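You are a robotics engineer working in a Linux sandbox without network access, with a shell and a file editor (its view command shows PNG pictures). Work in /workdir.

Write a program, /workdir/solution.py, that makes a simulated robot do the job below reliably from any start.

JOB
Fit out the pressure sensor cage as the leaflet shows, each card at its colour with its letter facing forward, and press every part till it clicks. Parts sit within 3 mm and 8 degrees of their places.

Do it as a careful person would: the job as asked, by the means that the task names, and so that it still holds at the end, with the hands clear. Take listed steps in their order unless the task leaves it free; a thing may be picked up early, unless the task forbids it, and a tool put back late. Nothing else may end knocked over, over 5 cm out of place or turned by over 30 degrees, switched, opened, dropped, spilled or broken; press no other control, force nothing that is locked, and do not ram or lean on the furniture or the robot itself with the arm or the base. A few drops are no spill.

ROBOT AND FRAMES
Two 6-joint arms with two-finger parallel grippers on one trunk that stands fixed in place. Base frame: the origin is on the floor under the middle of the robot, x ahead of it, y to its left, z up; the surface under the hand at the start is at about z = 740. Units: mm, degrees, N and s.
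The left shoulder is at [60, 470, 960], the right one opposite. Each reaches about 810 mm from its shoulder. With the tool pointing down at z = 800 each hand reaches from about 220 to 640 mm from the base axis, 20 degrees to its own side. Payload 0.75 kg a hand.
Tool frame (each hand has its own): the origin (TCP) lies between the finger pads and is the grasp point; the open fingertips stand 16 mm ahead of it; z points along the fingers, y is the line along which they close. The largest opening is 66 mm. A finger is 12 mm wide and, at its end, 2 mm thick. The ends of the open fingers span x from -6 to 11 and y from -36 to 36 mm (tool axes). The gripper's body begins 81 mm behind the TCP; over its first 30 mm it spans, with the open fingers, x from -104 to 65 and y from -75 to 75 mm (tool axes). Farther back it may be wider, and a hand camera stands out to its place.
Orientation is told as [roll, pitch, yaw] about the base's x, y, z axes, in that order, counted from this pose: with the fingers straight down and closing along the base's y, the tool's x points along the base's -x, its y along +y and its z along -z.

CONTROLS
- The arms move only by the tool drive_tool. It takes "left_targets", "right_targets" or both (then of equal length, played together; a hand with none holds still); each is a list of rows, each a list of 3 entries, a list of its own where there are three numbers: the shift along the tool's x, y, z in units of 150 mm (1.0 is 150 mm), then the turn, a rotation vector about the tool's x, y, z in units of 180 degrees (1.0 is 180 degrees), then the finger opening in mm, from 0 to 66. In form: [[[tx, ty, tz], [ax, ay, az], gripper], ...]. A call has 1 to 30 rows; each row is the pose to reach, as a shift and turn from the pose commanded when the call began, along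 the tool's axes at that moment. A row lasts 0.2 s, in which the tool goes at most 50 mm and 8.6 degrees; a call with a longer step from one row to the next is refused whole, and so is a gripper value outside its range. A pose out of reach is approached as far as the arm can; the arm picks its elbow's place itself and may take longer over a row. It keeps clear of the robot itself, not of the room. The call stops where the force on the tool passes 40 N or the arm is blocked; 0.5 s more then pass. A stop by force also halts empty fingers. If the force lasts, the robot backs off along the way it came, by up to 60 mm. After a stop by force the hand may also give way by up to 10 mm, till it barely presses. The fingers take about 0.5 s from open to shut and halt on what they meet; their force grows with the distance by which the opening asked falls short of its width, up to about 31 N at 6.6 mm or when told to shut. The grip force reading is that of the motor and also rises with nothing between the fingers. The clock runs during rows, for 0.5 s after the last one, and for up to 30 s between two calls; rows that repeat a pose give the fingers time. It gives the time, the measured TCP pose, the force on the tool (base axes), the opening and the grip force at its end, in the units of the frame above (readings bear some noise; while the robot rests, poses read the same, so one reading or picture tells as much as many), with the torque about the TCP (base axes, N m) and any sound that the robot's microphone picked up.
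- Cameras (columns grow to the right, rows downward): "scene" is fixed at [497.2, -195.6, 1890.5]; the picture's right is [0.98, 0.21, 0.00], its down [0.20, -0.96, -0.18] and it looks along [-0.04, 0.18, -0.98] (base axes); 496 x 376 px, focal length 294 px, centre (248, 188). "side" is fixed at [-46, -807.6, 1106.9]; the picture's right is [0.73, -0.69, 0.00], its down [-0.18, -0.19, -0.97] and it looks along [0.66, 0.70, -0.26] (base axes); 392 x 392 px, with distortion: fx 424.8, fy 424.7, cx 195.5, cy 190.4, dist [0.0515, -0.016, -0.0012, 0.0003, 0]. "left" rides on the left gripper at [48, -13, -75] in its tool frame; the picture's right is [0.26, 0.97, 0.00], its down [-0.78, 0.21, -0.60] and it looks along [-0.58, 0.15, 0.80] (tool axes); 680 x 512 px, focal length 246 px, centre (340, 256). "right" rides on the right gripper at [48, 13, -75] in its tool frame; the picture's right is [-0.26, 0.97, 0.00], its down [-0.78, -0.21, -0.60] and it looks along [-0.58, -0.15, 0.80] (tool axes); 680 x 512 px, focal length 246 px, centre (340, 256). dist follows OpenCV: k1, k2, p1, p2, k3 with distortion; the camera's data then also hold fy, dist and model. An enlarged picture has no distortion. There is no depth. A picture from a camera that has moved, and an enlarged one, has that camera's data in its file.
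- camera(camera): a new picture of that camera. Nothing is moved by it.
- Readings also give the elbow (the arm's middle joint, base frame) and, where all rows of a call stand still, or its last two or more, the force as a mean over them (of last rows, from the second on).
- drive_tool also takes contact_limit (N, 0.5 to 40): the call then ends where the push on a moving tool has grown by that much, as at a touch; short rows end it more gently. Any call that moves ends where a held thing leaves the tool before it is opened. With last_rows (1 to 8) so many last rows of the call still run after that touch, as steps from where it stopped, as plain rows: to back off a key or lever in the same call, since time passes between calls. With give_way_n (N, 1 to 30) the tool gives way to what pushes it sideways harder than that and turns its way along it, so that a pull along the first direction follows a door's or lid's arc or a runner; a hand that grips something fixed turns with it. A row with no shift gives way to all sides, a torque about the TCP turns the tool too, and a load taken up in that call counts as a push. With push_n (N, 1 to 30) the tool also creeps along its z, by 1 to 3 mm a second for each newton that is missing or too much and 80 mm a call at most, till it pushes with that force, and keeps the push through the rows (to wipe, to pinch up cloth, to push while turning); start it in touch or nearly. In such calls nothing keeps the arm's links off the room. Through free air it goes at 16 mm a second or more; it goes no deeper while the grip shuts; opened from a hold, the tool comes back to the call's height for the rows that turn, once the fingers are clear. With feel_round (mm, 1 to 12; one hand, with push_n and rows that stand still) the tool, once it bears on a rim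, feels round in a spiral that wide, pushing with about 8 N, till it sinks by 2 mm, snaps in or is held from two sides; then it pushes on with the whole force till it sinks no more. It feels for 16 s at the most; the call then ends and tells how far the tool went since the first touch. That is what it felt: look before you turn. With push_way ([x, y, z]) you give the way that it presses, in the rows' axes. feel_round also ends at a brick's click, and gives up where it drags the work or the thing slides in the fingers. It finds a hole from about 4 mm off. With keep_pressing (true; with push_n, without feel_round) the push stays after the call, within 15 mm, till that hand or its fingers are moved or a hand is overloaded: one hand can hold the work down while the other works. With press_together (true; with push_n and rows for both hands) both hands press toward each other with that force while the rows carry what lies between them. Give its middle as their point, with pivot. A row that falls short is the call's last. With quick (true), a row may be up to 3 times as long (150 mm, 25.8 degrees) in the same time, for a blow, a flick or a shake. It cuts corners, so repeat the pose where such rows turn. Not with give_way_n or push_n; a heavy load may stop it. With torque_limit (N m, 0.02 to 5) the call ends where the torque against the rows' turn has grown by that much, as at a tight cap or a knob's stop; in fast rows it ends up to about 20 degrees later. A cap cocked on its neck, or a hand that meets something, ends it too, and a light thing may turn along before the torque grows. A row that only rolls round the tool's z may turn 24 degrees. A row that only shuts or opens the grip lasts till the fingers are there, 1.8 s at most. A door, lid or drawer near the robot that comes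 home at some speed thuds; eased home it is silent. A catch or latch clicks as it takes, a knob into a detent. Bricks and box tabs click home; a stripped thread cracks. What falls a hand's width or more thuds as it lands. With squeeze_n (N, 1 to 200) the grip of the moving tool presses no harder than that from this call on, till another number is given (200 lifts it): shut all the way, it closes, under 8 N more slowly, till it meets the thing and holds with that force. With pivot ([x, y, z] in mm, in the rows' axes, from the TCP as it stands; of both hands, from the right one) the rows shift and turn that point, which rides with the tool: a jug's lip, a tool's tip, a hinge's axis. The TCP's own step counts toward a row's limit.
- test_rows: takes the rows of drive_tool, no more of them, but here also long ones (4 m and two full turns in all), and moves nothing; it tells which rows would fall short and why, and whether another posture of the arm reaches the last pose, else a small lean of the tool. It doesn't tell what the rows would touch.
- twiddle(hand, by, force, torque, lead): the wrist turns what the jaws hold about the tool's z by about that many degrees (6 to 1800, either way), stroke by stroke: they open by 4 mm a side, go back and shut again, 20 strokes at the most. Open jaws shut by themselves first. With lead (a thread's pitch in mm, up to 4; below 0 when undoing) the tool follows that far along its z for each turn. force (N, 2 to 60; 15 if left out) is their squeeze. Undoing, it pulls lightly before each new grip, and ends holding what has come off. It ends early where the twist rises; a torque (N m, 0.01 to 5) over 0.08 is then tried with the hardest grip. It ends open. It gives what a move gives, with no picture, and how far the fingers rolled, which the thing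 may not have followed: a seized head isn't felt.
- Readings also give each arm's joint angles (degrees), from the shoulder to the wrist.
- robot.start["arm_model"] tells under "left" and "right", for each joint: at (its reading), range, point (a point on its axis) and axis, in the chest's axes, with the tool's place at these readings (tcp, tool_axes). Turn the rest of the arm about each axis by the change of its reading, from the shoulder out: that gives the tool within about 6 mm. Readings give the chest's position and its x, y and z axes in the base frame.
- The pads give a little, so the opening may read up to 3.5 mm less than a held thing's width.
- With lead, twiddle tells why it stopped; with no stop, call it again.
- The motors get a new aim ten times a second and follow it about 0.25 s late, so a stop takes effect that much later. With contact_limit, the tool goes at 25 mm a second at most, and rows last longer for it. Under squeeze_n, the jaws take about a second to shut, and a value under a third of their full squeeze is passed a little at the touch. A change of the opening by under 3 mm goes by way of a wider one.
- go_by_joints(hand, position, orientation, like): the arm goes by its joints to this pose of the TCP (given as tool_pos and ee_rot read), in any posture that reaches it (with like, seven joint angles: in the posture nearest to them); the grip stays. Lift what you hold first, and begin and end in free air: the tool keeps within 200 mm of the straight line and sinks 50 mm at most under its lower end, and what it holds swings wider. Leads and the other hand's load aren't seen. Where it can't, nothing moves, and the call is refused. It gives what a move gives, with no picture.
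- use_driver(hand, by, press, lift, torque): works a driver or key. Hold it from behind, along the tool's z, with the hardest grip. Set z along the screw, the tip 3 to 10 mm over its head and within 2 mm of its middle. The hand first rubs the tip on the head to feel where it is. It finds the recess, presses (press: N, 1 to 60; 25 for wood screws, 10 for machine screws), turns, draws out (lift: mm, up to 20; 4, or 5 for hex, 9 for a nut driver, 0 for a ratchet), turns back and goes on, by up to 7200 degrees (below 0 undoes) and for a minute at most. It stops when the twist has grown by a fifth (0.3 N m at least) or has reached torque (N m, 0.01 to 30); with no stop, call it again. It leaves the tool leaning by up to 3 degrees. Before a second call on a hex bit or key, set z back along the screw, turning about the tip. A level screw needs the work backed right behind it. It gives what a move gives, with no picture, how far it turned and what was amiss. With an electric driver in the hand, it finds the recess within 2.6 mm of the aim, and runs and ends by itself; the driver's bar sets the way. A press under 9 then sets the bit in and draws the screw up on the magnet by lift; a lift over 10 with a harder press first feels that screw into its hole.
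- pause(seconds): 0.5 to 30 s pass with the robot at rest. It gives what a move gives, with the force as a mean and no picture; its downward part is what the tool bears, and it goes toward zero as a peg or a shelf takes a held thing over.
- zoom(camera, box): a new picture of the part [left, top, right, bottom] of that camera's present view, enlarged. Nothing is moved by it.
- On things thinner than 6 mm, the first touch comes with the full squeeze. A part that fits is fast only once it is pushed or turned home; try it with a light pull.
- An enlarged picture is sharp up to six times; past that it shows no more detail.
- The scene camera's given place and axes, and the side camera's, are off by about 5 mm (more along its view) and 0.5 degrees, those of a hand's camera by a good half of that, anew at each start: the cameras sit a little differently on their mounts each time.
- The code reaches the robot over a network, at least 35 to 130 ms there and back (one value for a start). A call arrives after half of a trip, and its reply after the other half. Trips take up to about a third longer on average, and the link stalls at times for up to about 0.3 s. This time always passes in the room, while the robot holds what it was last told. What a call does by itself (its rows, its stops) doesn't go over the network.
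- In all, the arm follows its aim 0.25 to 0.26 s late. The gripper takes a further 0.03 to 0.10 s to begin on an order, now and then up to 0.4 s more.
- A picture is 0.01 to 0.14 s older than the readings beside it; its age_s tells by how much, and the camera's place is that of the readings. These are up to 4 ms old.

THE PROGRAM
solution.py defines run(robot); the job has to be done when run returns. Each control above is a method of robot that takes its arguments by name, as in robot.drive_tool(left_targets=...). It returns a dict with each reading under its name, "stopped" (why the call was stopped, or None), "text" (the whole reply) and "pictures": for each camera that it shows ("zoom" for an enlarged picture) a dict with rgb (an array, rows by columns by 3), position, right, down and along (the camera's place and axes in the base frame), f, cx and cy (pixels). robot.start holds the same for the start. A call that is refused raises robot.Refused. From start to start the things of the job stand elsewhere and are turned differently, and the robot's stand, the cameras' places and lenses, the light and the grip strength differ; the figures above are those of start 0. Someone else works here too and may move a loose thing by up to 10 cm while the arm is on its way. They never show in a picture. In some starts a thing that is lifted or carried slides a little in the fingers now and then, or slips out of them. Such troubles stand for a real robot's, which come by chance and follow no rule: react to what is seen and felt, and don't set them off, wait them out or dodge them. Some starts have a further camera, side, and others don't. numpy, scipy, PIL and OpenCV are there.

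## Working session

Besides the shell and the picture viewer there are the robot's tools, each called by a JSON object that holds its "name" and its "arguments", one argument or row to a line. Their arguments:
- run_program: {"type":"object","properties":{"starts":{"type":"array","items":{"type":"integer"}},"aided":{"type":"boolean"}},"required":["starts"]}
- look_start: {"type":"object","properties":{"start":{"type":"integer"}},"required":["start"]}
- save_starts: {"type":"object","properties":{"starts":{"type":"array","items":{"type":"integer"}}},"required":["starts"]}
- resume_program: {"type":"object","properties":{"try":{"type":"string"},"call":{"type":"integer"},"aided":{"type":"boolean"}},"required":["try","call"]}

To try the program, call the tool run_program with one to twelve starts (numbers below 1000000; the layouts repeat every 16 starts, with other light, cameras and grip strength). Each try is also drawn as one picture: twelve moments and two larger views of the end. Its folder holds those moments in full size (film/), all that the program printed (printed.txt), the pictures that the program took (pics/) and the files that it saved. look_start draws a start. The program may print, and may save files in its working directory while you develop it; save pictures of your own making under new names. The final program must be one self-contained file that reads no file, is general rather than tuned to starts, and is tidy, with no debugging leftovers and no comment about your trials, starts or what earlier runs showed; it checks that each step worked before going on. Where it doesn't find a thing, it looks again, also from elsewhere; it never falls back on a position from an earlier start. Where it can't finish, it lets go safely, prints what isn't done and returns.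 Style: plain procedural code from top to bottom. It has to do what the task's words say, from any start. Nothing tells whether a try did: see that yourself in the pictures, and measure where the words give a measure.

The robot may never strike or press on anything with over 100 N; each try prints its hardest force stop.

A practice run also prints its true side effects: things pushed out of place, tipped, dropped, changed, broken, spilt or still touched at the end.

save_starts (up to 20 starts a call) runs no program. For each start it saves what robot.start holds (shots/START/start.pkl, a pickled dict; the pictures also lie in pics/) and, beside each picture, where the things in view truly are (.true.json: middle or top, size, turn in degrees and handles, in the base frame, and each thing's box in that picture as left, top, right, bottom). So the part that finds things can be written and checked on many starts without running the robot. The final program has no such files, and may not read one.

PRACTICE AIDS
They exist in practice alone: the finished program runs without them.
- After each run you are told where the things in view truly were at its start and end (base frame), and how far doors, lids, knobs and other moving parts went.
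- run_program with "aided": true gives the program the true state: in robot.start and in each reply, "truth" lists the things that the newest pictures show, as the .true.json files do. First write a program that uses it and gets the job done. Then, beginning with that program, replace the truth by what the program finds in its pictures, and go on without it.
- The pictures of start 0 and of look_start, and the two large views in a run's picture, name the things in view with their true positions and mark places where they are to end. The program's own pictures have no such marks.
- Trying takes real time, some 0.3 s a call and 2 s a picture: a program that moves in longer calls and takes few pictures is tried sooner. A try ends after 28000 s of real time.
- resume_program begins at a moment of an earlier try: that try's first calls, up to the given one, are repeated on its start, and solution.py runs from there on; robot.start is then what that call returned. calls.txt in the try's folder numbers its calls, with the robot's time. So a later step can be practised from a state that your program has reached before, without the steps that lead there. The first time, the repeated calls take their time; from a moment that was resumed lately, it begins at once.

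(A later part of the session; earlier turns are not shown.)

```bash
cd /workdir && cat src/90_job.py && cat src/85_fit.py
```

```text
# ---------------------------------------------------------------- the job


def set_up(robot):
    bot.robot, bot.reading = robot, robot.start
    bot.arms = [new_arm(name, robot.start) for name in ("left", "right")]
    bot.cage, bot.parts = new_thing("cage", cage_model(), "grey"), new_parts()
    bot.boards = [new_thing("parts board", board_model(side), "board", side=side) for side in (1, -1)]
    bot.things, bot.bar = [bot.cage] + bot.boards + bot.parts, bot.parts[len(SLOT_Y)]
    bot.clicks, bot.pops, bot.doubt, bot.vain_looks, bot.failed_grips = 0, 0, False, [], []
    bot.leaflet = bot.home = bot.work = None


def learn_arm(arm, board):
    """Finds how the hand's camera is mounted and how the arm errs; tells whether that worked."""
    if bot.cage.pose is None:
        search(bot.cage)
    if bot.cage.pose is None:
        raise Trouble("the cage is not to be found")
    bot.home = bot.cage.pose if bot.home is None else bot.home
    make_way_for(arm)
    if arm.mount is MOUNT[arm.name] and not measure_mount(arm, bot.robot.start["pictures"][arm.name]):
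        measure_mount(arm, ask("camera", camera=arm.name)["pictures"][arm.name])
    if calibrate(arm, board):
        return True
    put(bot.cage, None)
    put(board, None)
    return False


def choose_work_place():
    survey()
    locate(bot.cage)
    bot.work = flat_pose(338, np.clip(0.7 * bot.cage.pose[1, 3], -45, 45), TABLE)
    return True


def free_hands():
    for arm in bot.arms:
        free_hand(arm)
    make_way_for(None)
    return True


def persist(step, *arguments, tries=12):
    """Repeats the step till it tells that it is done, freeing the hands after any trouble."""
    for _ in range(tries):
        try:
            for arm in bot.arms:
                free_hand(arm)
            if step(*arguments):
                return True
        except Trouble as trouble:
            print(f"Trouble: {trouble}.")
    return False


def run(robot):
    set_up(robot)
    ready = (all(persist(learn_arm, arm, board, tries=4) for arm, board in zip(bot.arms, bot.boards))
             and persist(choose_work_place, tries=3) and persist(draw_cage_near, tries=20))
    for part in bot.parts:
        ready = ready and persist(advance, part)
        secure()
    back = bot.work is None or persist(push_cage_back, tries=5)
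    secure()
    persist(free_hands, tries=3)
    undone = [f"the {part.name} is not fitted" for part in bot.parts if not part.seated]
    if bot.doubt:
        undone.append("a fitted part was heard to come loose")
    if not back:
        undone.append("the cage is not back where it stood")
    print("Not done: " + "; ".join(undone) + "." if undone else "All parts are fitted and have clicked.")


# ---------------------------------------------------------------- fitting a part


def line_up(arm, spin):
    """Brings the held part over its seat, looking at it and at the cage on the way down; gives the seat's pose."""
    part, cage = arm.held, bot.cage
    top = max(corners_of(thing)[:, 2].max() for thing in bot.things if thing is cage or thing.seated)
    high = top + 16 > (cage.pose @ part.seat)[2, 3] + part.depth + 22
    for _ in range(5):
        seat = cage.pose @ part.seat @ spin
        planned = seat @ inv(arm.hold)
        travel(arm, within_reach(arm, pose(Z * (top + 16 - seat[2, 3] if high else part.depth + 14)) @ planned))
        view = hand_view(arm, np.vstack([corners_of(cage), apply(tool_pose(arm) @ arm.hold, part.model["corners"])]), 14)
        if not look_at_held(arm, view if high else None):
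            raise Trouble(f"the {part.name} is not seen between the fingers")
        seen = look_at(arm, cage, view=view)
        locate(cage)
        make_way_for(arm)
        seat = suited(arm, cage.pose @ part.seat @ spin, planned, RELEASE - 3)
        spin = inv(cage.pose @ part.seat) @ seat
        steady = seen and norm((seat @ inv(arm.hold) - planned)[:3, 3]) < 8
        if steady and not high:
            return seat
        high = not steady
    raise Trouble(f"the {part.name} does not come to rest over its seat")


def rub(arm, foot):
    """Slides the foot round on the rim under the light push that it has; the arm gives more across than along itself."""
    q, along = read_joints(arm), unit((tool_pose(arm)[:3, 3] - arm.shoulder) * (1, 1, 0))
    J = jacobian(arm, q, apply(tool_of(arm, q), foot))
    shifts = [size * (3 * np.cos(a) * along + 6 * np.sin(a) * np.cross(Z, along))
              for size, a in zip(np.r_[np.linspace(0.5, 1, 11), 0], np.arange(12) * np.pi / 3)]
    drive(arm, [arm.aim + np.linalg.lstsq(J, np.r_[shift, 0, 0, 0], rcond=1e-3)[0] for shift in shifts], free=False)


def enter(arm, rim, reach):
    """Dips the held part into its seat; rim is the tool's pose at the first touch. Tells whether it went in."""
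    foot = arm.hold[:3, 3]
    arc = arc_of(arm, foot) / arc_of(arm, foot)[2]
    move(arm, pose(3.5 * arc) @ rim, speed=60, rest=0)
    for _ in range(5):
        miss, twist = miss_of(arm, rim, foot), turn_of(tool_pose(arm) @ inv(rim))
        if norm(miss - miss[2] * arc) + abs(np.radians(twist[2])) * reach < 0.8 and 1.8 < miss[2] < 6.5:
            break
        nudge(arm, pose(3.5 * arc) @ rim, foot)
    rubbed = False
    for depth in (5.5, 5, 6, 6, 6):
        sank, height = dip(arm, foot, depth), miss_of(arm, rim, foot)[2]
        stalled = sank < 0.7 and height < 2.5
        if height < -2.8 or (stalled and rubbed):
            break
        if stalled:
            rub(arm, foot)
            rubbed = True
    return miss_of(arm, rim, foot)[2] < -2.8


def press_home(arm, home):
    """Eases the part down to its latch, then gives it firm pushes, as it latches deepest at speed."""
    foot = arm.hold[:3, 3]
    if miss_of(arm, home, foot)[2] > 9:
        move(arm, pose(miss_of(arm, home, foot) * (0.5, 0.5, 0) + 5.5 * Z) @ home, speed=40, free=False)
    for force in (7, 11):
        if miss_of(arm, home, foot)[2] > 9.5 and not clicked(arm):
            push(arm, foot, -force * Z)
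    for more in (0, 4):
        if miss_of(arm, home, foot)[2] < 9.5 and not clicked(arm):
            push(arm, foot, -(arm.held.force + more) * Z)


def stands_in_seat(part, T):
    seen = inv(bot.cage.pose @ part.seat) @ T
    return norm(seen[:2, 3]) < 3 and seen[2, 3] < min(9, part.depth / 2) and angle_between(seen[:3, 2], Z) < 8


def lift_out(arm, home):
    foot = arm.hold[:3, 3]
    push(arm, foot, 0 * Z)
    for more in (8, 16, 26):
        if miss_of(arm, home, foot)[2] < arm.held.depth + 3:
            move(arm, pose((arm.held.depth + more) * Z) @ home, speed=50, free=False)


def thumb(part, force):
    """Presses on the top of a part in its seat with the shut fingertips, which leaves it free to settle."""
    locate(bot.cage)
    place = bot.cage.pose @ part.seat
    holds = touch_holds(part, place)
    costs = [holds[2] + options_at(arm, holds, place, [0], 0, [part])[0] for arm in bot.arms]
    side, k = np.unravel_index(np.argmin(costs), np.shape(costs))
    if np.isfinite(costs[side][k]):
        arm = bot.arms[side]
        approach(arm, part, holds[0][k], 3)
        above = tool_pose(arm)
        push(arm, TIPS, -force * Z)
        push(arm, TIPS, 0 * Z)
        back_off(arm, above)
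    return True


def finish_seat(arm):
    """Lets go of the part in its seat; where it has not clicked, presses it with the fingertips."""
    part = arm.held
    leave_in_seat(arm)
    part.seated = clicked(arm) or (look_at(arm, part, 8) and stands_in_seat(part, part.pose))
    for more in (0, 4, 8):
        if part.seated and not clicked(arm):
            persist(thumb, part, part.force + more, tries=1)
    part.seated = clicked(arm)


def fit_in(arm, place):
    """Puts the held part into its seat, feeling for it in a widening spiral, and presses it home."""
    part, next_look = arm.held, 0
    reach = 0 if len(part.turns) > 2 else part.model["bounds"][1, :2].max()
    for k in range(16):
        if k >= next_look:
            place, next_look = line_up(arm, pose(R=(inv(bot.cage.pose @ part.seat) @ place)[:3, :3])), k + 4
        size = 0.6 * np.sqrt(max(k - 1, 0))
        twist = np.degrees(0.6 * size * np.sin(1.7 * k) / reach) if reach else 0
        home = place @ flat_pose(size * np.cos(2.4 * k), size * np.sin(2.4 * k), 0, twist) @ inv(arm.hold)
        entered = enter(arm, pose(part.depth * place[:3, 2]) @ home, reach)
        if entered:
            press_home(arm, home)
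        if clicked(arm) or (entered and look_at_held(arm) and look_at(arm, bot.cage)
                            and stands_in_seat(part, tool_pose(arm) @ arm.hold)):
            return finish_seat(arm)
        if entered or miss_of(arm, home, arm.hold[:3, 3])[2] > part.depth + 2.5 or k == 15:
            lift_out(arm, home)
            next_look = 0
    raise Trouble(f"the {part.name} does not go in")


def secure():
    """Mends a latch that has let go: presses the lock bar, the weakest, then fits it anew, then presses the others."""
    bar = bot.bar
    if bar.seated and loose():
        persist(thumb, bar, bar.force, tries=2)
    if bar.seated and loose():
        bar.seated, bar.sure = False, bar.pose is not None
        persist(advance, bar)
    for part in fitted()[::-1]:
        if part is not bar and loose():
            persist(thumb, part, part.force, tries=2)
    bot.doubt, bot.pops = bot.doubt or loose(), bot.clicks - len(fitted())


def move_aside(part, barred):
    """Takes a loose part to a place that is not barred; tells whether there was a way."""
    step = plan_step(part, bot.work @ part.seat, barred)
    if step is not None:
        stage(step.arm, take(part, step))
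    return step is not None


def make_room(part):
    """Takes away the nearest loose part that may keep the fingers from this one; tells whether there was a way."""
    def near(other, T):
        return distances(part.model, apply(inv(part.pose) @ T, other.model["corners"])).min()

    others = [other for other in bot.parts if other is not part and not other.seated and other.pose is not None]
    for other in sorted(others, key=lambda other: near(other, other.pose)):
        if near(other, other.pose) < 60:
            locate(other)
            if part.pose is None or move_aside(other, lambda other, T: near(other, T) < 90):
                return True
    return False


def prospect(part, stroke):
    """What sliding the part by this stroke, once or again, promises: a low cost where it runs free and can then be taken."""
    costs, jam = [], 0
    for count in range(1, 5):
        place = pose(count * stroke) @ part.pose
        corners = apply(place, part.model["corners"]) + Z
        jam = max([jam] + [-gap_to_things(corners - back * stroke, [part]) for back in (0, 0.3, 0.6, 0.9)])
        costs.append(min(taking_costs(part, part.holds, place).min(), 150) + 20 * jam + 12 * count)
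    return min(costs) + 0.2 * min(norm(middle_of(part) + stroke - arm.shoulder) for arm in bot.arms)


def drag_options(part):
    """The ways to slide a part: the cost, the heading, the stroke, the arm and its hold."""
    holds = touch_holds(part, part.pose)
    for heading in range(0, 360, 30):
        stroke = 45 * about(2, heading)[:, 0]
        cost = prospect(part, stroke) + 50 * part.vain_drags.count(heading)
        for arm in bot.arms:
            costs = holds[2] + sum(options_at(arm, holds, pose(shift) @ part.pose, [0], 0, [part])[0] for shift in (0 * X, stroke))
            if np.isfinite(costs.min()):
                yield cost + costs.min(), heading, stroke, arm, holds[0][costs.argmin()]


def drag(part):
    """Slides a part that can't be taken, with the shut fingertips pressed on its top."""
    best = min(drag_options(part), key=lambda option: option[0], default=None)
    if best is None:
        put(part, None)
        raise Trouble(f"there is no way to take the {part.name}")
    _, heading, stroke, arm, hold = best
    part.vain_drags.append(heading)
    approach(arm, part, hold, 3)
    for force in (4, 5):
        push(arm, TIPS, -force * Z)
    before, step = part.last, joints_for(arm, pose(stroke) @ tool_pose(arm)) - read_joints(arm)
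    drive(arm, list(np.linspace(arm.aim, arm.aim + step, 9)[1:]), free=False)
    put(part, pose(0.6 * stroke) @ part.pose, sure=False)
    move(arm, within_reach(arm, pose(20 * Z) @ tool_pose(arm)), speed=60, rest=0)
    locate(part)
    if (part.last - before) @ unit(stroke) > 15:
        part.vain_drags.pop()


def advance(part):
    """Makes one move toward the part's seat; tells whether the part is seated."""
    if part.seated:
        return True
    locate(bot.cage)
    locate(part)
    step = plan_step(part, bot.cage.pose @ part.seat)
    if step is not None and step.final:
        fit_in(step.arm, take(part, step))
    elif step is not None:
        stage(step.arm, take(part, step))
    elif not make_room(part):
        drag(part)
    return part.seated
```

```bash
cd /workdir && cat src/10_geom.py src/20_model.py src/50_arm.py
```

```text
import re
from functools import lru_cache
from itertools import groupby, product
from types import SimpleNamespace

import cv2
import numpy as np
from scipy.optimize import least_squares
from scipy.spatial import ConvexHull
from scipy.spatial.transform import Rotation

# ---------------------------------------------------------------- poses
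# A pose is a 4 x 4 matrix; lengths are in mm and angles in degrees.

X, Y, Z = np.eye(3)
DOWN = np.diag([-1.0, 1.0, -1.0])  # tool axes with the fingers straight down
inv = np.linalg.inv
norm = np.linalg.norm


def unit(v):
    v = np.asarray(v, float)
    return v / np.maximum(norm(v, axis=-1, keepdims=True), 1e-9)


def turn(vector):
    return Rotation.from_rotvec(vector, degrees=True).as_matrix()


def turn_of(R):
    return Rotation.from_matrix(R[:3, :3]).as_rotvec(degrees=True)


def pose(p=(0, 0, 0), R=None):
    T = np.eye(4)
    T[:3, 3] = p
    if R is not None:
        T[:3, :3] = R
    return T


def flat_pose(x, y, z, yaw=0.0):
    return pose((x, y, z), turn(Z * yaw))


def yaw_of(T):
    return np.degrees(np.arctan2(T[1, 0], T[0, 0]))


def apply(T, points):
    return np.asarray(points, float) @ T[:3, :3].T + T[:3, 3]


def from_six(d):
    return pose(d[:3], turn(d[3:6]))


def to_six(T):
    return np.r_[T[:3, 3], turn_of(T)]


def angle_between(a, b):
    return np.degrees(np.arccos(np.clip(np.sum(unit(a) * unit(b), -1), -1, 1)))


def wrap(angle, period=360.0):
    return (angle + period / 2) % period - period / 2


# ---------------------------------------------------------------- shape models
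# A model holds solids (for hiding) and sample points on its edges (for fitting).
# Each sample is a row: point, tangent, the two faces' normals, rounding, hue, weight.

PLAIN = np.zeros(3)


def hue_of(rgb):
    v = np.log(np.asarray(rgb, float) + 25)
    return unit(v - v.mean())


def edge_rows(points, tangent, n1, n2, rounding=0.0, hue=PLAIN, weight=1.0):
    count = len(points)
    parts = [points, tangent, n1, n2, [rounding], hue, [weight]]
    return np.hstack([np.broadcast_to(np.asarray(a, float), (count, np.shape(a)[-1])) for a in parts])


def line_rows(a, b, n1, n2, spacing, **look):
    a, b = np.asarray(a, float), np.asarray(b, float)
    count = max(2, int(round(norm(b - a) / spacing)))
    t = (np.arange(count)[:, None] + 0.5) / count
    return edge_rows(a + t * (b - a), unit(b - a), n1, n2, **look)


def ring_rows(x, y, z, radius, up, spacing, flat=False, **look):
    a = np.linspace(0, 2 * np.pi, max(12, int(2 * np.pi * radius / spacing)), endpoint=False)
    out = np.stack([np.cos(a), np.sin(a), 0 * a], 1)
    rounding = look.get("rounding", 0.0)
    points = [x, y, z - up * rounding] + (radius - rounding) * out
    return edge_rows(points, np.cross(Z, out), up * Z, out * (1e-3 if flat else 1), **look)


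def new_model(spacing):
    return {"spacing": spacing, "boxes": [], "tubes": [], "rows": [], "marks": []}


def add_box(model, xs, ys, zs, rounding=0.0, edges=True, **look):
    lo, hi = np.sort(np.array([xs, ys, zs], float), 1).T
    model["boxes"].append((lo, hi, rounding))
    for k in range(3 if edges else 0):
        i, j = (k + 1) % 3, (k + 2) % 3
        for si in (-1, 1):
            for sj in (-1, 1):
                a, b = lo + rounding, hi - rounding
                a[i] = b[i] = b[i] if si > 0 else a[i]
                a[j] = b[j] = b[j] if sj > 0 else a[j]
                n1, n2 = si * np.eye(3)[i], sj * np.eye(3)[j]
                model["rows"].append(line_rows(a, b, n1, n2, model["spacing"], rounding=rounding, **look))


def add_tube(model, x, y, zs, radii, rounding=0.0, **look):
    radii = np.broadcast_to(radii, 2)
    model["tubes"].append((x, y, *zs, *radii, rounding, look))
    for z, radius, up in zip(zs, radii, (-1, 1)):
        model["rows"].append(ring_rows(x, y, z, radius, up, model["spacing"], rounding=rounding, **look))


def add_label(model, centre, u, v, **look):
    """A flat rectangle with half sides u and v that faces along u x v."""
    centre, u, v = (np.asarray(a, float) for a in (centre, u, v))
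    face = unit(np.cross(u, v))
    for out, along in ((u, v), (-u, v), (v, u), (-v, u)):
        ends = centre + out - along, centre + out + along
        model["marks"].append(line_rows(*ends, face, 1e-3 * unit(out), model["spacing"], **look))


def add_spot(model, x, y, z, radius, up=1, **look):
    model["marks"].append(ring_rows(x, y, z, radius, up, model["spacing"], flat=True, **look))


def distances(model, points):
    """How far each point is from the model's solids (below 0 inside them)."""
    nearest = np.full(len(points), np.inf)
    excesses = [np.maximum(lo - points, points - hi) for lo, hi, _ in model["boxes"]]
    for x, y, z0, z1, r0, r1, _, _ in model["tubes"]:
        z = points[:, 2]
        radial = norm(points[:, :2] - (x, y), axis=1) - np.interp(z, (z0, z1), (r0, r1))
        excesses.append(np.c_[radial, np.maximum(z0 - z, z - z1)])
    for excess in excesses:
        nearest = np.minimum(nearest, norm(np.maximum(excess, 0), axis=1) + np.minimum(excess.max(1), 0))
    return nearest


def finish_model(model):
    """Drops the edges that are buried or lie flush with a neighbour."""
    rows = np.vstack(model["rows"])
    n1, n2 = rows[:, 6:9], rows[:, 9:12]
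    corner = rows[:, :3] + rows[:, 12:13] * (n1 + n2)
    filled = sum(distances(model, corner + 0.3 * (a * n1 + b * n2)) < 0 for a in (-1, 1) for b in (-1, 1))
    model["rows"] = np.vstack([rows[(filled <= 1) | (filled == 3)]] + model["marks"])
    model["corners"] = corner
    extremes = np.vstack([corner] + [box[:2] for box in model["boxes"]])
    model["bounds"], model["radius"] = np.array([extremes.min(0), extremes.max(0)]), norm(extremes, axis=1).max()
    return model


def hidden_by(model, points, eye):
    """Which points the model's solids hide from the eye (all in the model's frame)."""
    ray = eye - points
    ray[np.abs(ray) < 1e-9] = 1e-9
    hit = np.zeros(len(points), bool)
    for lo, hi, rounding in model["boxes"]:
        slack = 0.12 + 0.32 * rounding
        a, b = (lo + slack - points) / ray, (hi - slack - points) / ray
        hit |= np.maximum(np.minimum(a, b).max(1), 0) < np.minimum(np.maximum(a, b).min(1), 1)
    for x, y, z0, z1, r0, r1, rounding, _ in model["tubes"]:
        slack = 0.12 + 0.32 * rounding
        a, b = (z0 + slack - points[:, 2]) / ray[:, 2], (z1 - slack - points[:, 2]) / ray[:, 2]
        first, last = np.maximum(np.minimum(a, b), 0), np.minimum(np.maximum(a, b), 1)
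        start, way = points[:, :2] - (x, y), ray[:, :2]
        t = np.clip(-np.sum(start * way, 1) / np.sum(way * way, 1), first, last)
        hit |= (first < last) & (norm(start + t[:, None] * way, axis=1) < min(r0, r1) - slack)
    return hit


def outline(model, eye):
    """The edges that face the eye: points, outward directions, hues and weights."""
    rows = [model["rows"]]
    for x, y, z0, z1, r0, r1, rounding, look in model["tubes"]:
        to_eye = eye[:2] - (x, y)
        slope = (r1 - r0) / (z1 - z0)
        cosine = (r0 + slope * (eye[2] - z0)) / max(norm(to_eye), 1e-6)
        for side in (-1, 1) if abs(cosine) < 0.95 else ():
            a = np.arctan2(to_eye[1], to_eye[0]) + side * np.arccos(cosine)
            out = np.array([np.cos(a), np.sin(a), 0])
            ends = [x, y, z0 + rounding] + r0 * out, [x, y, z1 - rounding] + r1 * out
            rows.append(line_rows(*ends, unit(eye - ends[0]), out, model["spacing"], **look))
    rows = np.vstack(rows)
    points, tangent, n1, n2 = (rows[:, k:k + 3] for k in (0, 3, 6, 9))
    view = unit(eye - points)
    face1, face2 = np.sum(n1 * view, 1), np.sum(n2 * view, 1)
    flat = norm(n2, axis=1) < 0.5
    crease = (np.minimum(face1, face2) > 0.02) & ~flat
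    out = unit(np.cross(tangent, view))
    out *= np.where(np.sum(out * np.where(flat[:, None], n2, n1 + n2), 1) < 0, -1, 1)[:, None]
    points = points + rows[:, 12:13] * np.where(crease[:, None], unit(n1 + n2), out)
    hue = np.where(crease[:, None], 0, rows[:, 13:16])
    weight = rows[:, 16] * np.where(crease, 0.6 / (1 + rows[:, 12]), 1)
    seen = np.where(flat, face1 > 0.15, np.maximum(face1, face2) > 0.05)
    seen &= (np.abs(np.sum(tangent * view, 1)) < 0.97) & (weight > 0)
    seen[seen] = ~hidden_by(model, points[seen] + 0.3 * view[seen], eye)
    return points[seen], out[seen], hue[seen], weight[seen]


# ---------------------------------------------------------------- the arms
# Joint angles here are: heading, shoulder, elbow, forearm roll, wrist pitch, wrist roll.

bot = SimpleNamespace()  # the robot, its last reading, its arms and the things on the table
TABLE = 740.0
FLANGE = np.array([-Z, Y, X]).T
MOUNT = {"left": pose((48, -13, -75), turn((-31.1826, -23.9766, 72.4309))),
         "right": pose((48, 13, -75), turn((-25.6908, -33.3787, 100.7848)))}
LENS = {"f": 246.3, "size": np.array([680, 512])}


class Trouble(Exception):
    """A step went wrong in a way that a new look and a new try may mend."""


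def ask(control, **arguments):
    """Calls one of the robot's controls and counts the latches that were heard to take or to let go."""
    try:
        reply = getattr(bot.robot, control)(**arguments)
    except bot.robot.Refused as refusal:
        raise Trouble(f"{control} was refused: {refusal}") from None
    heard = " ".join(re.findall("heard:.*", reply["text"]))
    bot.clicks += len(re.findall("snap|click", heard))
    bot.pops += heard.count("pop")
    return reply


def about(axis, angle):
    c, s = np.cos(np.radians(angle)), np.sin(np.radians(angle))
    i, j = (axis + 1) % 3, (axis + 2) % 3
    R = np.eye(3)
    R[i, i], R[i, j], R[j, i], R[j, j] = c, -s, s, c
    return R


def chain(arm, q):
    """The tool's pose at these joint angles, and a point and the direction of each joint's axis."""
    R, p, points, axes = np.eye(3), arm.shoulder, [], []
    for axis, angle, length in zip((2, 1, 1, 0, 1, 0), q, arm.links):
        points.append(p)
        axes.append(R[:, axis])
        R = R @ about(axis, angle)
        p = p + length * R[:, 0]
    return pose(p, R @ FLANGE), np.array(points), np.array(axes)


def tool_of(arm, q):
    return chain(arm, q)[0]


def joints_of(arm, T):
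    """The joint angles for a pose, or for each of many."""
    _, upper, fore, _, _, hand = arm.links
    d = T[..., :3, 3] - hand * T[..., :3, 2] - arm.shoulder
    span, heading = norm(d, axis=-1), np.arctan2(d[..., 1], d[..., 0])
    elbow = np.arccos(np.clip((span ** 2 - upper ** 2 - fore ** 2) / (2 * upper * fore), -1, 1))
    lift = -np.arcsin(d[..., 2] / span) - np.arctan2(fore * np.sin(elbow), upper + fore * np.cos(elbow))
    W = Rotation.from_euler("zy", -np.stack([heading, lift + elbow], -1)).as_matrix() @ T[..., :3, :3] @ FLANGE.T
    wrist = (np.arctan2(W[..., 1, 0], -W[..., 2, 0]), np.arccos(np.clip(W[..., 0, 0], -1, 1)),
             np.arctan2(W[..., 0, 1], W[..., 0, 2]))
    return np.degrees(np.stack([heading, lift, elbow, *wrist], -1))


def jacobian(arm, q, point):
    """Shift of the point (mm) and turn of the tool (degrees) for a degree of each joint."""
    _, points, axes = chain(arm, q)
    return np.c_[np.radians(np.cross(axes, point - points)), axes].T


def new_arm(name, start):
    spec = start["arm_model"][name]
    points = np.array(spec["point"] + [spec["tcp"]])[[1, 3, 5, 7]]
    upper, fore, hand = norm(np.diff(points, axis=0), axis=1)
    stop = spec["range"][1][1] - spec["at"][1] - np.degrees(np.arcsin((points[1] - points[0])[2] / upper))
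    chest = pose(start["chest position"], np.transpose(start["chest axes"]))
    arm = SimpleNamespace(name=name, shoulder=apply(chest, points[0]), links=(0, upper, fore, 0, 0, hand), stop=stop,
                          mount=MOUNT[name], error=np.zeros(18), sights=[], sag=SAG.copy(), slack=np.zeros(6),
                          opening=66.0, held=None, hold=None, width=0.0, origin=None, clicks=0)
    arm.aim = read_joints(arm)
    return arm


def sensed(arm, key):
    return np.array(bot.reading[f"{arm.name}_{key}"])


def gap_of(arm):
    return float(sensed(arm, "gripper_width"))


def read_joints(arm):
    R = Rotation.from_euler("xyz", sensed(arm, "ee_rot"), degrees=True).as_matrix() @ DOWN
    return joints_of(arm, pose(sensed(arm, "tool_pos"), R))


def true_tool(arm, q, error=None):
    """Where the tool really is at these readings; the error holds joint, shoulder and tool offsets."""
    joints, base, tool = np.reshape(arm.error if error is None else error, (3, 6))
    return pose(arm.shoulder) @ from_six(base) @ pose(-arm.shoulder) @ tool_of(arm, q + joints) @ from_six(tool)


def joints_for(arm, T):
    joints, base, tool = arm.error.reshape(3, 6)
    back = pose(arm.shoulder) @ inv(from_six(base)) @ pose(-arm.shoulder)
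    return joints_of(arm, back @ T @ inv(from_six(tool))) - joints


def tool_pose(arm):
    return true_tool(arm, read_joints(arm))


# ---------------------------------------------------------------- moving
# A joint's aim leads the joint by its sag, which is learnt, and by the slack taken up in its dead band.

PLAY = np.array([0.24, 0.6, 0.2, 0.08, 0.12, 0.18])  # half of each dead band
SAG, SAG_RANGE = np.array([(0.0, -0.6, -0.3, 0.0, 0.0, 0.0), (0.7, 1.3, 1.2, 0.8, 0.8, 0.9)])
STIFFNESS = np.array([1.0, 4.0, 2.6, 1.0, 1.15, 0.2])  # N m for a degree


def touching(arm):
    """Whether the hand feels more force than the joints' friction accounts for."""
    force = sensed(arm, "wrist_force")
    return force[2] > 6 or norm(force) > 12.5


def learn_sag(arm):
    """Reads the sag of a hand at rest; beyond its range, it is the robot's own aim that has changed."""
    seen = arm.sag + 0.8 * (arm.aim - read_joints(arm) - arm.slack - arm.sag)
    arm.sag = np.clip(seen, SAG - SAG_RANGE, SAG + SAG_RANGE)
    arm.aim = arm.aim - (seen - arm.sag)


def drive(arm, aims, free=True, **options):
    """Runs the joints' aims as rows and tells whether all of them ran.

    With free, nothing should hold the hand back, so that the sag can be read from where it ends.
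    """
    path = [arm.aim]
    for aim in aims:
        step = to_six(inv(tool_of(arm, path[-1])) @ tool_of(arm, aim))
        path += list(np.linspace(path[-1], aim, 2 + int(max(norm(step[:3]) / 44, norm(step[3:]) / 7.5)))[1:])
    while len(path) > 1:
        start = inv(tool_of(arm, path[0]))
        steps = np.array([to_six(start @ tool_of(arm, q)) for q in path[1:31]])
        count = int(np.sum(np.cumprod(norm(steps[:, 3:], axis=1) < 160)))
        rows = [[list(d[:3] / 150), list(d[3:] / 180), float(arm.opening)] for d in steps[:count]]
        bot.reading = ask("drive_tool", **{arm.name + "_targets": rows}, **options)
        for change in np.diff(path[:count + 1], axis=0):
            arm.slack = np.clip(arm.slack + change, -PLAY, PLAY)
        path = path[count:]
        arm.aim = path[0]
        cut_short = bot.reading["stopped"] or "out of reach" in bot.reading["text"]
        if cut_short:
            arm.aim, arm.slack = read_joints(arm) + arm.sag, np.zeros(6)
        if arm.held is not None and gap_of(arm) < arm.width - 5:
            raise Trouble(f"the {arm.held.name} slipped")
        if free and bot.reading["stopped"]:
            raise Trouble(f"the {arm.name} hand was stopped on its way")
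        if cut_short:
            return False
    if free and not touching(arm):
        learn_sag(arm)
    return True


def aim_for(arm, q, change):
    return q + arm.sag + np.clip(change / 0.08, -1, 1) * PLAY


def between(arm, q, goal, part):
    """Joint angles on the way from q to the goal, with the tool on a straight line."""
    start, end = tool_of(arm, q)[:3, 3], tool_of(arm, goal)[:3, 3]
    return joints_of(arm, pose(start + part * (end - start), tool_of(arm, q + part * (goal - q))[:3, :3]))


def move(arm, *poses, speed=190, rest=1, **options):
    """Takes the tool through the poses in straight lines (speed in mm a second)."""
    aims, q = [], read_joints(arm)
    for T in poses:
        goal = joints_for(arm, T)
        length = norm(tool_of(arm, goal)[:3, 3] - tool_of(arm, q)[:3, 3])
        count = int(max(length / (0.2 * speed), np.abs(goal - q).max() / 6.5)) + 1
        way = [q] + [between(arm, q, goal, k / count) for k in range(1, count)] + [goal]
        aims += [aim_for(arm, b, b - a) for a, b in zip(way, way[1:])]
        q = goal
    return drive(arm, aims + aims[-1:] * rest, **options)


def nudge(arm, T, point, **options):
    """One small step toward the pose, most exact at the point (tool frame)."""
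    q, now = read_joints(arm), tool_pose(arm)
    miss = np.r_[apply(T, point) - apply(now, point), turn_of(T @ inv(now))]
    weight = np.array([6, 6, 2.5, 2, 2, 3])
    J = jacobian(arm, q + arm.error[:6], apply(now, point)) * weight[:, None]
    change = np.linalg.solve(J.T @ J + np.diag([3, 3, 3, 1, 1, 1]), J.T @ (miss * weight))
    return drive(arm, [aim_for(arm, q + change, change)], **options)


def miss_of(arm, T, point):
    return apply(tool_pose(arm), point) - apply(T, point)


def settle(arm, T, point, across, height=1.5, tries=6):
    """Nudges till the point is within so many mm of where the pose puts it, across and in height."""
    for _ in range(tries):
        miss = miss_of(arm, T, point)
        if norm(miss[:2]) < across and abs(miss[2]) < height and norm(turn_of(T @ inv(tool_pose(arm)))) < 1.0:
            return True
        if touching(arm) or not nudge(arm, T, point):
            break
    return False


def set_opening(arm, opening, rows=2, **options):
    arm.opening = opening
    return drive(arm, [arm.aim] * rows, free=False, **options)


def push(arm, point, force):
    """Leans on the point (tool frame) with a force (N, base axes), each joint by its share."""
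    q = read_joints(arm)
    torque = np.degrees(jacobian(arm, q, apply(tool_of(arm, q), point))[:3].T @ force) / 1000
    return drive(arm, [aim_for(arm, q + torque / STIFFNESS, torque)] * 2, free=False)


def arc_of(arm, point):
    """How the point (tool frame) moves for a degree of the shoulder."""
    return jacobian(arm, read_joints(arm) + arm.error[:6], apply(tool_pose(arm), point))[:3, 1]


def dip(arm, point, depth):
    """Lowers the point by the shoulder alone, along a known arc and with a few newtons at most; gives how far it sank."""
    before, change = apply(tool_pose(arm), point)[2], np.eye(6)[1] * depth / -arc_of(arm, point)[2]
    drive(arm, [aim_for(arm, read_joints(arm) + change, change)], free=False)
    return before - apply(tool_pose(arm), point)[2]
```

```bash
cd /workdir && cat src/55_room.py src/70_plan.py src/80_handle.py
```

```text
# ---------------------------------------------------------------- room for the hand

STAND = np.array([178.0, 838.0])  # the front and the top of the robot's stand
SPAN = 596.0  # the farthest that the wrist is sent from the shoulder
BACK_OFF = 45.0  # how far behind a hold the hand comes and goes


@lru_cache(maxsize=None)
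def hand_points(opening):
    """Points on the fingers, the gripper's body and its camera, in the tool frame."""
    points = []
    for back in np.r_[0:36:3.0, 36:98:7.0]:
        for x in np.linspace(-2.5 - 0.365 * min(back, 60), 9 + 0.22 * back, 4 + int(back / 12)):
            for y in (0.04 * back, min(2 + 0.445 * back, 28)):
                points += [(x, side * (opening / 2 + y), 16 - back) for side in (-1, 1)]
    for xs, ys, zs in (((-112, -30), (-45, 45), (-111, -81)), ((-30, 65), (-75, 75), (-111, -81)),
                       ((30, 66), (-32, 32), (-81, -66)), ((-45, 45), (-45, 45), (-215, -160))):
        for x in np.linspace(*xs, 7):
            points += [(x, y, z) for y in np.linspace(*ys, 9) for z in zs]
    return np.array(points)


@lru_cache(maxsize=None)
def swept_points(opening):
    """The hand's points, and those of its body where it stands before it comes at a thing."""
    points = hand_points(opening)
    return np.vstack([points, points[points[:, 2] < -80][::2] - BACK_OFF * Z])


def gap_to_things(points, ignored=()):
    """The least distance of the points from the things, up to 40 mm.

    The fitted lock bar, which a touch can lever off, counts as nearer than it is.
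    """
    least, low, high = 40.0, points.min(0), points.max(0)
    for thing in (t for t in bot.things if t.pose is not None and not any(t is i for i in ignored)):
        model, T, berth = thing.model, thing.pose, 4 * (thing is bot.bar and thing.seated)
        if norm(np.clip(T[:3, 3], low, high) - T[:3, 3]) < model["radius"] + least + berth:
            local, (first, last) = (points - T[:3, 3]) @ T[:3, :3], model["bounds"]
            near = local[np.all((local > first - least - berth) & (local < last + least + berth), 1)]
            least = min(least, distances(model, near).min() - berth) if len(near) else least
    return least


def gap_to_stand(points):
    return norm(np.maximum(points[:, ::2] - STAND, 0), axis=1).min()


def room_for(points, ignored=()):
    return min(points[:, 2].min() - TABLE, gap_to_stand(points), gap_to_things(points, ignored))


def room_at(arm, T, points, ignored):
    """The room for the points (tool frame) at this pose; the robot shuns its stand by the pose that it reads."""
    room = room_for(apply(T, points), ignored)
    return room if T[0, 3] > 430 else min(room, gap_to_stand(apply(tool_of(arm, joints_for(arm, T) + SAG), points)))


def carried_points(arm, opening):
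    """The points of the hand, opened at least so far, and those of what it holds."""
    points = hand_points(round(max(opening, gap_of(arm))))
    return points if arm.held is None else np.vstack([points, apply(arm.hold, arm.held.model["corners"][::2])])


def wrist_of(arm, T):
    """Where the pose puts the wrist, from the shoulder."""
    _, base, tool = arm.error.reshape(3, 6)
    wrist = np.radians(np.cross(tool[3:], Z)) * arm.links[5] - tool[:3] - arm.links[5] * Z
    return T[..., :3, 3] + T[..., :3, :3] @ wrist - arm.shoulder - base[:3]


def span_of(arm, T):
    """How far the pose stretches the arm; low down it counts for more, as the shoulder meets its stop."""
    wrist = wrist_of(arm, T)
    span = norm(wrist, axis=-1)
    bend = np.radians(0.8 - arm.stop - arm.error[1]) - np.arcsin(wrist[..., 2] / span)
    return span + np.maximum(SPAN - sum(arm.links[1:3]) * np.cos(np.maximum(bend, 0)), 0)


def within_reach(arm, T):
    """Pulls the pose in toward the shoulder where the arm is too short for it."""
    return pose(-unit(wrist_of(arm, T)) * max(0, span_of(arm, T) - SPAN)) @ T


def travel(arm, T, opening=0, **options):
    """Goes to the pose by the lowest arch that keeps the hand and its load clear; a new opening is taken once it is up."""
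    points, now = carried_points(arm, opening), tool_pose(arm)
    lowest = [apply(end, points)[:, 2].min() for end in (now, T)]
    for level in TABLE + np.array([0, 25, 45, 65, 90, 115, 140, 170, 210]):
        ends = [pose(Z * max(0, level - low)) @ end for end, low in zip((now, T), lowest)]
        ends = [within_reach(arm, end) if level > low else end for end, low in zip(ends, lowest)]
        q, goal = (joints_for(arm, end) for end in ends)
        count = 2 + int(norm(ends[0][:3, 3] - ends[1][:3, 3]) / 18 + np.abs(goal - q).max() / 8)
        way = (true_tool(arm, between(arm, q, goal, part)) for part in np.linspace(0, 1, count))
        if all(room_at(arm, place, points, [arm.held]) > 16 for place in way):
            break
    arch = [end for end, low in zip(ends, lowest) if level > low]
    if opening > arm.opening and level > lowest[0]:
        move(arm, arch.pop(0), rest=0)
    arm.opening = opening or arm.opening
    return move(arm, *arch, T, **options)


def make_way_for(working):
    """Parks each arm but this one beside the stand."""
    for arm in bot.arms:
        home = pose(arm.shoulder * (0, 1.1, 0) + (220, 0, 980), DOWN)
        if arm is not working and norm(tool_pose(arm)[:3, 3] - home[:3, 3]) > 40:
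            travel(arm, home, rest=0)


# ---------------------------------------------------------------- choosing how to hold and where to set down

SPARE = 12.0  # how much wider than a thing the fingers come at it
RELEASE = 7.0  # how much wider they open to let go of it
STOP_COST = 30.0  # for setting a part down and taking it anew
MAKESHIFT = 100.0  # the cost of a hold that is only good for moving a part to a better place
PADS, TIPS = np.array([(3.0, 0, 8), (3.0, 0, 16)])  # the middles of the grip and of the fingertips, in the tool frame
HULL = hand_points(0)[ConvexHull(hand_points(0)).vertices]  # the outermost points of the shut hand


def holds_on(model, grips, step=5, skews=(0 * X,)):
    """Every way to hold the model: the tool's poses in its frame, the widths and the costs."""
    holds = []
    for (centre, axis, width, cost), side, angle, skew in product(grips, (1, -1), range(-180, 180, step), skews):
        along, slant = turn(axis * angle) @ (X if axis[2] else -Z), np.radians(norm(skew))
        R = np.c_[np.cross(side * axis, along), side * axis, along] @ turn(skew)
        across = width / np.cos(slant) + 12 * np.tan(slant)
        for depth, extra in ((8, 0), (5, 3), (2.5, 7), (0, 20))[:3 + (cost >= MAKESHIFT)]:
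            T = pose(centre - R @ (3, 0, 16 - depth), R)
            if distances(model, apply(T, hand_points(round(across + 4)))).min() > 1.5:
                holds.append((T, across, cost + extra + norm(skew)))
    return [np.array(column) for column in zip(*holds)]


def makeshift_holds(model):
    """Holds from end to end, across each tube and all over each box, also with the fingers askew."""
    middle, sizes = model["bounds"].mean(0), np.ptp(model["bounds"], axis=0)
    grips = [(middle, Z, sizes[2])] + [((x, y, (z0 + z1) / 2), Y, 2 * r) for x, y, z0, z1, r, *_ in model["tubes"]]
    for (low, high, _), axis in product(model["boxes"], (X, Y, Z)):
        counts = 3 + ((high - low) * (1 - axis) / 17).astype(int)
        centres = product(*(np.linspace(*ends)[1:-1] for ends in zip(low, high, counts)))
        grips += [(centre, axis, (high - low) @ axis) for centre in centres]
    grips = [(centre, axis, width, MAKESHIFT + 0.3 * norm(centre - middle)) for centre, axis, width in grips if width < 46]
    return holds_on(model, grips, 10, (0 * X, 13 * X, -13 * X, 18 * Z, -18 * Z))


def touch_holds(part, place):
    """Poses of the shut fingertips just over the middle of a part at this place, given like holds."""
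    line = middle_of(part, place) + np.outer(np.arange(0, 110, 0.2), Z)
    top = line[distances(part.model, apply(inv(place), line)) < 0][-1]
    holds = [inv(place) @ pose(top + (2.5 + 6 * np.sin(np.radians(tilt))) * Z, tilted(heading, tilt, 0)) @ pose(-TIPS)
             for heading in range(0, 360, 30) for tilt in range(0, 65, 10)]
    clear = [distances(part.model, apply(T, hand_points(3))).min() > 0.5 for T in holds]
    return np.array(holds), np.full(len(holds), 3), np.where(clear, 0, np.inf)


def posture_costs(arm, tools):
    """How awkward each of the tool's poses is; without end where the arm can't come to it."""
    q, tilt, span = joints_of(arm, tools), angle_between(tools[:, :3, 2], -Z), span_of(arm, tools)
    twist, pitch, roll = np.abs(q[:, 3:]).T
    cost = (0.1 * tilt + (tilt / 22) ** 2 + 25 * np.abs(tools[:, 2, 1]) + 2 * (roll / 110) ** 2 + (twist / 70) ** 2
            + (np.maximum(span - 566, 0) / 8) ** 2)
    for failed in bot.failed_grips:
        near = norm(tools[:, :3, 3] - failed[:3, 3], axis=1) < 20
        cost += 25 * near * (angle_between(tools[:, :3, 2], failed[:3, 2]) < 14)
    reached = (np.maximum(span, span_of(arm, pose(30 * Z) @ tools)) < SPAN) & (q[:, 2] < 150)
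    reached &= (twist < 150) & (pitch > 12) & (pitch < 120) & (roll < 165) & (tilt < 66.5) & (np.abs(tools[:, 2, 1]) < 0.55)
    return np.where(reached, cost, np.inf)


def room_cost(room):
    return np.where(room > 1.5, 0.6 * np.maximum(7.5 - room, 0) ** 2, np.inf)


def options_at(arm, holds, place, turns, spare, ignored):
    """For each hold on a thing at this place: the cost and the tool's pose, with the best of the thing's turns."""
    count, openings = len(holds[0]), np.tile(holds[1], len(turns)) + spare
    tools = np.vstack([place @ flat_pose(0, 0, 0, spin) @ holds[0] for spin in turns])
    over_table = np.min(tools[:, 2, :3] @ HULL.T, 1) - np.abs(tools[:, 2, 1]) * openings / 2 + tools[:, 2, 3] - TABLE
    postures = posture_costs(arm, tools)
    least = postures + room_cost(over_table) + 0.1
    costs, best = np.full(count, np.inf), np.zeros((count, 4, 4))
    for k in np.argsort(least)[:np.isfinite(least).sum()]:
        if least[k] < costs[k % count]:
            cost = postures[k] + room_cost(room_at(arm, tools[k], swept_points(round(openings[k])), ignored))
            if cost < costs[k % count]:
                costs[k % count], best[k % count] = cost, tools[k]
    return costs, best


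def seat_costs(tools, seat):
    """A seat is hard to hit with a hand that leans far, or whose camera sees it at a flat angle."""
    eyes = tools[:, :3, 3] + tools[:, :3, :3] @ (48, 0, -75)
    return (np.maximum(angle_between(eyes - seat[:3, 3], Z) - 40, 0) ** 2 / 6
            + np.maximum(angle_between(tools[:, :3, 2], -Z) - 50, 0) ** 2 / 9)


def footprint(thing, T):
    return apply(T, thing.model["corners"]) * (1, 1, 0) + (TABLE + 4) * Z


def free_places(part, now, barred=None):
    """Places on the bare table where the part can wait, upright or lying as it does now: near each arm and between them."""
    grid = np.mgrid[270:520:25, -450:451:25].reshape(2, -1).T
    steady, ups = [rest for rest in part.rests if rest[2, 2] > -0.5], [now[2, :3] @ about(2, spin) for spin in part.turns]
    rests = [part.rests[0], min(steady, key=lambda rest: angle_between(rest[2, :3], ups).min())]
    places = []
    for rest in rests[:1 if rests[0] is rests[1] else 2]:
        alike = len(part.turns) if abs(rest[2, 2]) > 0.9 else 1
        for wish, yaw in product(((340, 300), (340, -300), (430, 0)), np.arange(0, 360 / alike, 30)):
            for x, y in grid[np.argsort(norm(grid - wish, axis=1))[:90]]:
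                T = flat_pose(x, y, TABLE, yaw) @ rest
                if gap_to_things(footprint(part, T), [part]) > 35 and not (barred and barred(part, T)):
                    places.append(T)
                    break
    return places


def cheapest_step(part, holds, goal, barred):
    """The first move on the cheapest way to the goal: the arm, the hold, its width and both tool poses."""
    def options(place, spare):
        both = [options_at(arm, holds, place, part.turns, spare, [part]) for arm in bot.arms]
        return [np.concatenate(column) for column in zip(*both)]

    def ambiguous(place):  # which end of the terminal block has the screws shows only when it stands
        return part.name == "terminal block" and place[2, 2] < 0.8

    own, direct = np.tile(holds[2], len(bot.arms)), np.inf if barred or ambiguous(part.pose) else 0
    (taking, tools), places, ends = options(part.pose, SPARE), [goal], [options(goal, RELEASE)]
    if not np.isfinite(taking).any():
        return None
    ends[0][0] += np.where(own < MAKESHIFT, seat_costs(ends[0][1], goal), np.inf)
    totals = (taking + own + ends[0][0] + direct)[None]
    if totals.min() > STOP_COST + 12:
        places += free_places(part, part.pose, barred)
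        ends += [options(place, SPARE) for place in places[1:]]
        costs = np.array([end[0] for end in ends])
        steps = np.array([np.min(costs + own + row, axis=1) for row in costs]) + STOP_COST
        steps[[ambiguous(place) for place in places], 0] = np.inf
        onward = np.min(steps + np.r_[0, steps[1:, 0]], axis=1)[1:]
        totals = taking + own + costs + np.r_[direct, np.minimum(onward, 999) if barred else onward][:, None]
    place, k = np.unravel_index(totals.argmin(), totals.shape)
    if not np.isfinite(totals[place, k]):
        return None
    arm, hold = divmod(k, len(holds[0]))
    return SimpleNamespace(arm=bot.arms[arm], hold=holds[0][hold], width=holds[1][hold], final=place == 0,
                           start=tools[k], end=ends[place][1][k], cost=totals[place, k])


def taking_costs(part, holds, place):
    return holds[2] + np.min([options_at(arm, holds, place, part.turns, SPARE, [part])[0] for arm in bot.arms], axis=0)


def plan_step(part, goal, barred=None):
    """The next move toward the goal, by a makeshift hold where the usual ones give no way; None where there is none.

    With barred (a test of a place), the move only takes the part to a place that is not barred.
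    """
    part.holds = part.holds or holds_on(part.model, part.grips)
    step = cheapest_step(part, part.holds, goal, barred)
    if step is None:
        part.makeshifts = part.makeshifts or makeshift_holds(part.model)
        best = np.argsort(taking_costs(part, part.makeshifts, part.pose))[:150]
        holds = [np.concatenate([usual, more[best]]) for usual, more in zip(part.holds, part.makeshifts)]
        step = cheapest_step(part, holds, goal, barred)
    return step


# ---------------------------------------------------------------- taking and setting down


def look_at(arm, thing, span=12, view=None):
    """Corrects the pose of a resting thing from the hand's picture; tells whether it was seen there."""
    view = view or hand_view(arm, corners_of(thing), span + 4)
    if arm.held is not None:
        view = {**view, "covers": view["covers"] + [(arm.held.model, inv(arm.mount) @ arm.hold)]}
    round_part = len(thing.turns) > 2 and abs(thing.pose[2, 2]) > 0.9
    guesses = turned(thing, thing.pose, (0,) if round_part else (0, -4, 4, -8, 8))
    fit = fit_resting(view, thing, guesses, span, lean=1.5)
    if fit.share < 0.75:
        fit = likeliest([fit] + [refine(view, thing, T, 7, *((2, 1.5) if thing.big else (4, 4))) for T in (thing.pose, fit.pose)])
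    put(thing, fit.pose if fit.share > 0.55 else thing.pose, sure=fit.share > 0.55)
    return thing.sure


def look_at_held(arm, view=None):
    """Corrects how the part lies between the fingers, where it may have slid; tells whether it was seen there."""
    def fit_from(x, z, angle):
        guess = pose(PADS + (x, 0, z), turn(angle * Y)) @ pose(-PADS) @ arm.hold
        prior = inv(arm.mount) @ guess
        return fit_pose(view, model, prior, prior, spread_of(guess, (3, 0.7, 3), (1.5, 5, 1.5)), 4, view["covers"])

    model = arm.held.model
    view = view or hand_view(arm, apply(tool_pose(arm) @ arm.hold, model["corners"]), 10)
    fit = fit_from(0, 0, 0)
    if fit.share < 0.9:
        slid = likeliest(fit_from(*slide) for slide in product((-6, 0, 6), (-3, 3, 9), range(-30, 31, 10)))
        fit = slid if slid.evidence - 0.05 * slid.weight > fit.evidence else fit
    arm.hold = arm.mount @ fit.pose if fit.share > 0.5 else arm.hold
    return fit.share > 0.5


def approach(arm, thing, hold, opening):
    """Looks at the thing from just short of the hold, then brings the open fingers there."""
    make_way_for(arm)
    for _ in range(3):
        expected = thing.pose @ hold
        travel(arm, within_reach(arm, expected @ pose(-BACK_OFF * Z)), opening)
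        if not look_at(arm, thing):
            raise Trouble(f"the {thing.name} is not where it was")
        goal = thing.pose @ hold
        if norm((goal - expected)[:3, 3]) < 7:
            break
    if span_of(arm, goal) > SPAN + 5:
        raise Trouble(f"the {thing.name} lies too far for this hold")
    thing.sure = False
    for short, across, height in ((27, 2.5, 4), (15, 1.5, 3), (0, 1.2, 1.2)):
        T, point = goal @ pose(-short * Z), TIPS if short else PADS
        move(arm, T, speed=60)
        settle(arm, T, point, across, height, tries=4)
        if norm(miss_of(arm, T, point)) > (2.5 if touching(arm) else 4 + short / 5):
            back_off(arm)
            raise Trouble(f"the fingers did not get round the {thing.name}")


def back_off(arm, start=None):
    move(arm, within_reach(arm, (tool_pose(arm) if start is None else start) @ pose(-BACK_OFF * Z)), speed=100)


def let_go(arm, spare):
    """Opens the fingers by at least so much, and more where there is room, and draws them back."""
    T, part, arm.held = tool_pose(arm), arm.held, None
    roomy = [more for more in (14, 10) if room_for(apply(T, hand_points(round(arm.width + more))), [part]) > 4]
    set_opening(arm, min(66, arm.width + max(roomy + [spare])))
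    back_off(arm, T)


def grip(arm, thing, hold, width):
    """Shuts the fingers on the thing; a hold that fails is remembered, so that another one is tried next."""
    bot.failed_grips.append(thing.pose @ hold)
    approach(arm, thing, hold, width + SPARE)
    set_opening(arm, 0, rows=4)
    arm.width = min(width, gap_of(arm) + 4)
    if not 0.7 * width - 1.5 < gap_of(arm) < width + 2:
        let_go(arm, SPARE + max(width, gap_of(arm)) - arm.width)
        raise Trouble(f"the fingers missed the {thing.name}")
    bot.failed_grips.pop()


def take(part, step):
    """Grips and lifts the part as the step says; gives the pose in which the step leaves the part."""
    arm = step.arm
    grip(arm, part, inv(part.pose) @ step.start, step.width)
    arm.held, arm.hold, arm.origin, arm.clicks = part, inv(step.hold), (part.pose, tool_pose(arm)), bot.clicks
    put(part, None)
    move(arm, within_reach(arm, pose(24 * Z) @ tool_pose(arm)), speed=80)
    return step.end @ arm.hold


def option_for(arm, place, spare):
    """The cost and the tool's pose for bringing the held part to the place."""
    costs, tools = options_at(arm, (inv(arm.hold)[None], [arm.width], None), place, arm.held.turns, spare, [arm.held])
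    return costs[0], tools[0]


def suited(arm, place, planned, spare):
    """The place, turned anew if the tool can't come to it as planned any more."""
    change = to_six(inv(planned) @ place @ inv(arm.hold))
    if norm(change[:3]) < 12 and norm(change[3:]) < 7:
        return place
    cost, tool = option_for(arm, place, spare)
    if not np.isfinite(cost):
        raise Trouble(f"the {arm.held.name} has to be taken anew")
    return tool @ arm.hold


def set_down(arm, place, goal):
    """Lowers the held part onto the table, with the tool near the goal, and lets go of it."""
    part = arm.held
    middle = apply(inv(goal), middle_of(part, place))
    travel(arm, pose(5 * Z) @ goal, speed=120)
    settle(arm, pose(5 * Z) @ goal, middle, 3, 3, tries=2)
    for _ in range(6):
        if dip(arm, middle, 5) < 1 and miss_of(arm, goal, middle)[2] < 3:
            break
    put(part, pose(miss_of(arm, goal, middle) * (1, 1, 0)) @ place, sure=False)
    let_go(arm, SPARE + 4)
    look_at(arm, part)
    part.sure = False


def stage(arm, place):
    """Carries the held part to a place where it can wait or be taken anew."""
    planned = place @ inv(arm.hold)
    travel(arm, within_reach(arm, pose(25 * Z) @ planned))
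    look_at_held(arm)
    place = suited(arm, place, planned, SPARE)
    set_down(arm, place, place @ inv(arm.hold))


def fitted():
    return [part for part in bot.parts if part.seated]


def clicked(arm):
    """Whether a click was heard since the hand took its part."""
    return bot.clicks > arm.clicks


def loose():
    """Whether a latch of the fitted parts was heard to let go and not to take again."""
    return bot.clicks - bot.pops < len(fitted())


def leave_in_seat(arm):
    part = arm.held
    put(part, None if bot.cage.pose is None else bot.cage.pose @ part.seat)
    part.seated = True
    push(arm, arm.hold[:3, 3], -1.5 * Z)
    let_go(arm, RELEASE)


def free_hand(arm):
    """Ends whatever hold the hand has: a part that has not clicked goes onto a free place, or back where it was."""
    part = arm.held
    if part is not None and clicked(arm):
        arm.width = gap_of(arm)
        leave_in_seat(arm)
    elif part is not None and gap_of(arm) > 2.5:
        arm.width = gap_of(arm)
        look_at_held(arm)
        options = [option_for(arm, place, SPARE) for place in free_places(part, tool_pose(arm) @ arm.hold)]
        cost, goal = min(options + [(1e9, None)], key=lambda option: option[0])
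        set_down(arm, *(arm.origin if goal is None else (goal @ arm.hold, goal)))
    elif part is not None:
        part.last = tool_pose(arm)[:3, 3] * (1, 1, 0) + TABLE * Z
        arm.held = None
        set_opening(arm, SPARE)
    elif arm.opening == 0:
        let_go(arm, RELEASE)
```

```bash
cd /workdir && cat dev/ev.sh; cat dev/short.py; grep -n -i -E "pop|loose|click" runs/034_start101/log.txt | cut -c1-200 | tail -50
```

```text
#!/bin/bash
# usage: ev.sh RUN [t0 t1]  compact event list
cd /workdir
python dev/short.py "$@" | sed -E 's/ \([0-9]+s, real [0-9]+\)//; s/ cost ([0-9]+) final (T|F)[a-z]+/ c\1\2/; s/(\|[a-z]* ?(IN|--)( rub)?) \[[^]]*\]/\1/g; s/\|[a-z]+ (IN|--)/|\1/g; s/moved \[[^]]*\] //; s/  +/ /g' | cut -c1-200
import sys,re,glob
# usage: short.py RUN [t0 t1 [level]]  level 0: events, 1: + looks, 2: + moves
for run in sorted(glob.glob(f'runs/{sys.argv[1]}*')):
    a,b=(float(sys.argv[2]),float(sys.argv[3])) if len(sys.argv)>3 else (0,1e9); v=int(sys.argv[4]) if len(sys.argv)>4 else 0
    print('-----',run); out=['']
    for l in open(run+'/log.txt').read().split('\n'):
        try: t=float(l[:6])
        except: continue
        body=l[7:]
        if not a<=t<=b or (body.startswith('    .') and v<2): continue
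        m=re.search(r'share (\S+)',body)
        if v<1 and ((m and float(m[1])>=.7 and 'held(' not in body) or body.endswith('heard: snap')): continue
        l=re.sub(r' +',' ',l).replace('[ ','[').replace(' ]',']').replace(' card','').replace('filter of the','filter').strip()
        if v<1 and 'TRY' in l: out[-1]+=' |'+l.split('TRY')[1].split(' ',2)[2].replace('filter','').strip(); continue
        if v<1 and body.startswith('SEATED'): out[-1]+=f' SEATED {t:.0f}'; continue
        out.append(l)
    print('\n'.join(out))
353: 429.9   ! drive_tool heard: pop
376: 453.2   ! drive_tool heard: pop
419: 501.0   ! drive_tool heard: pop
```

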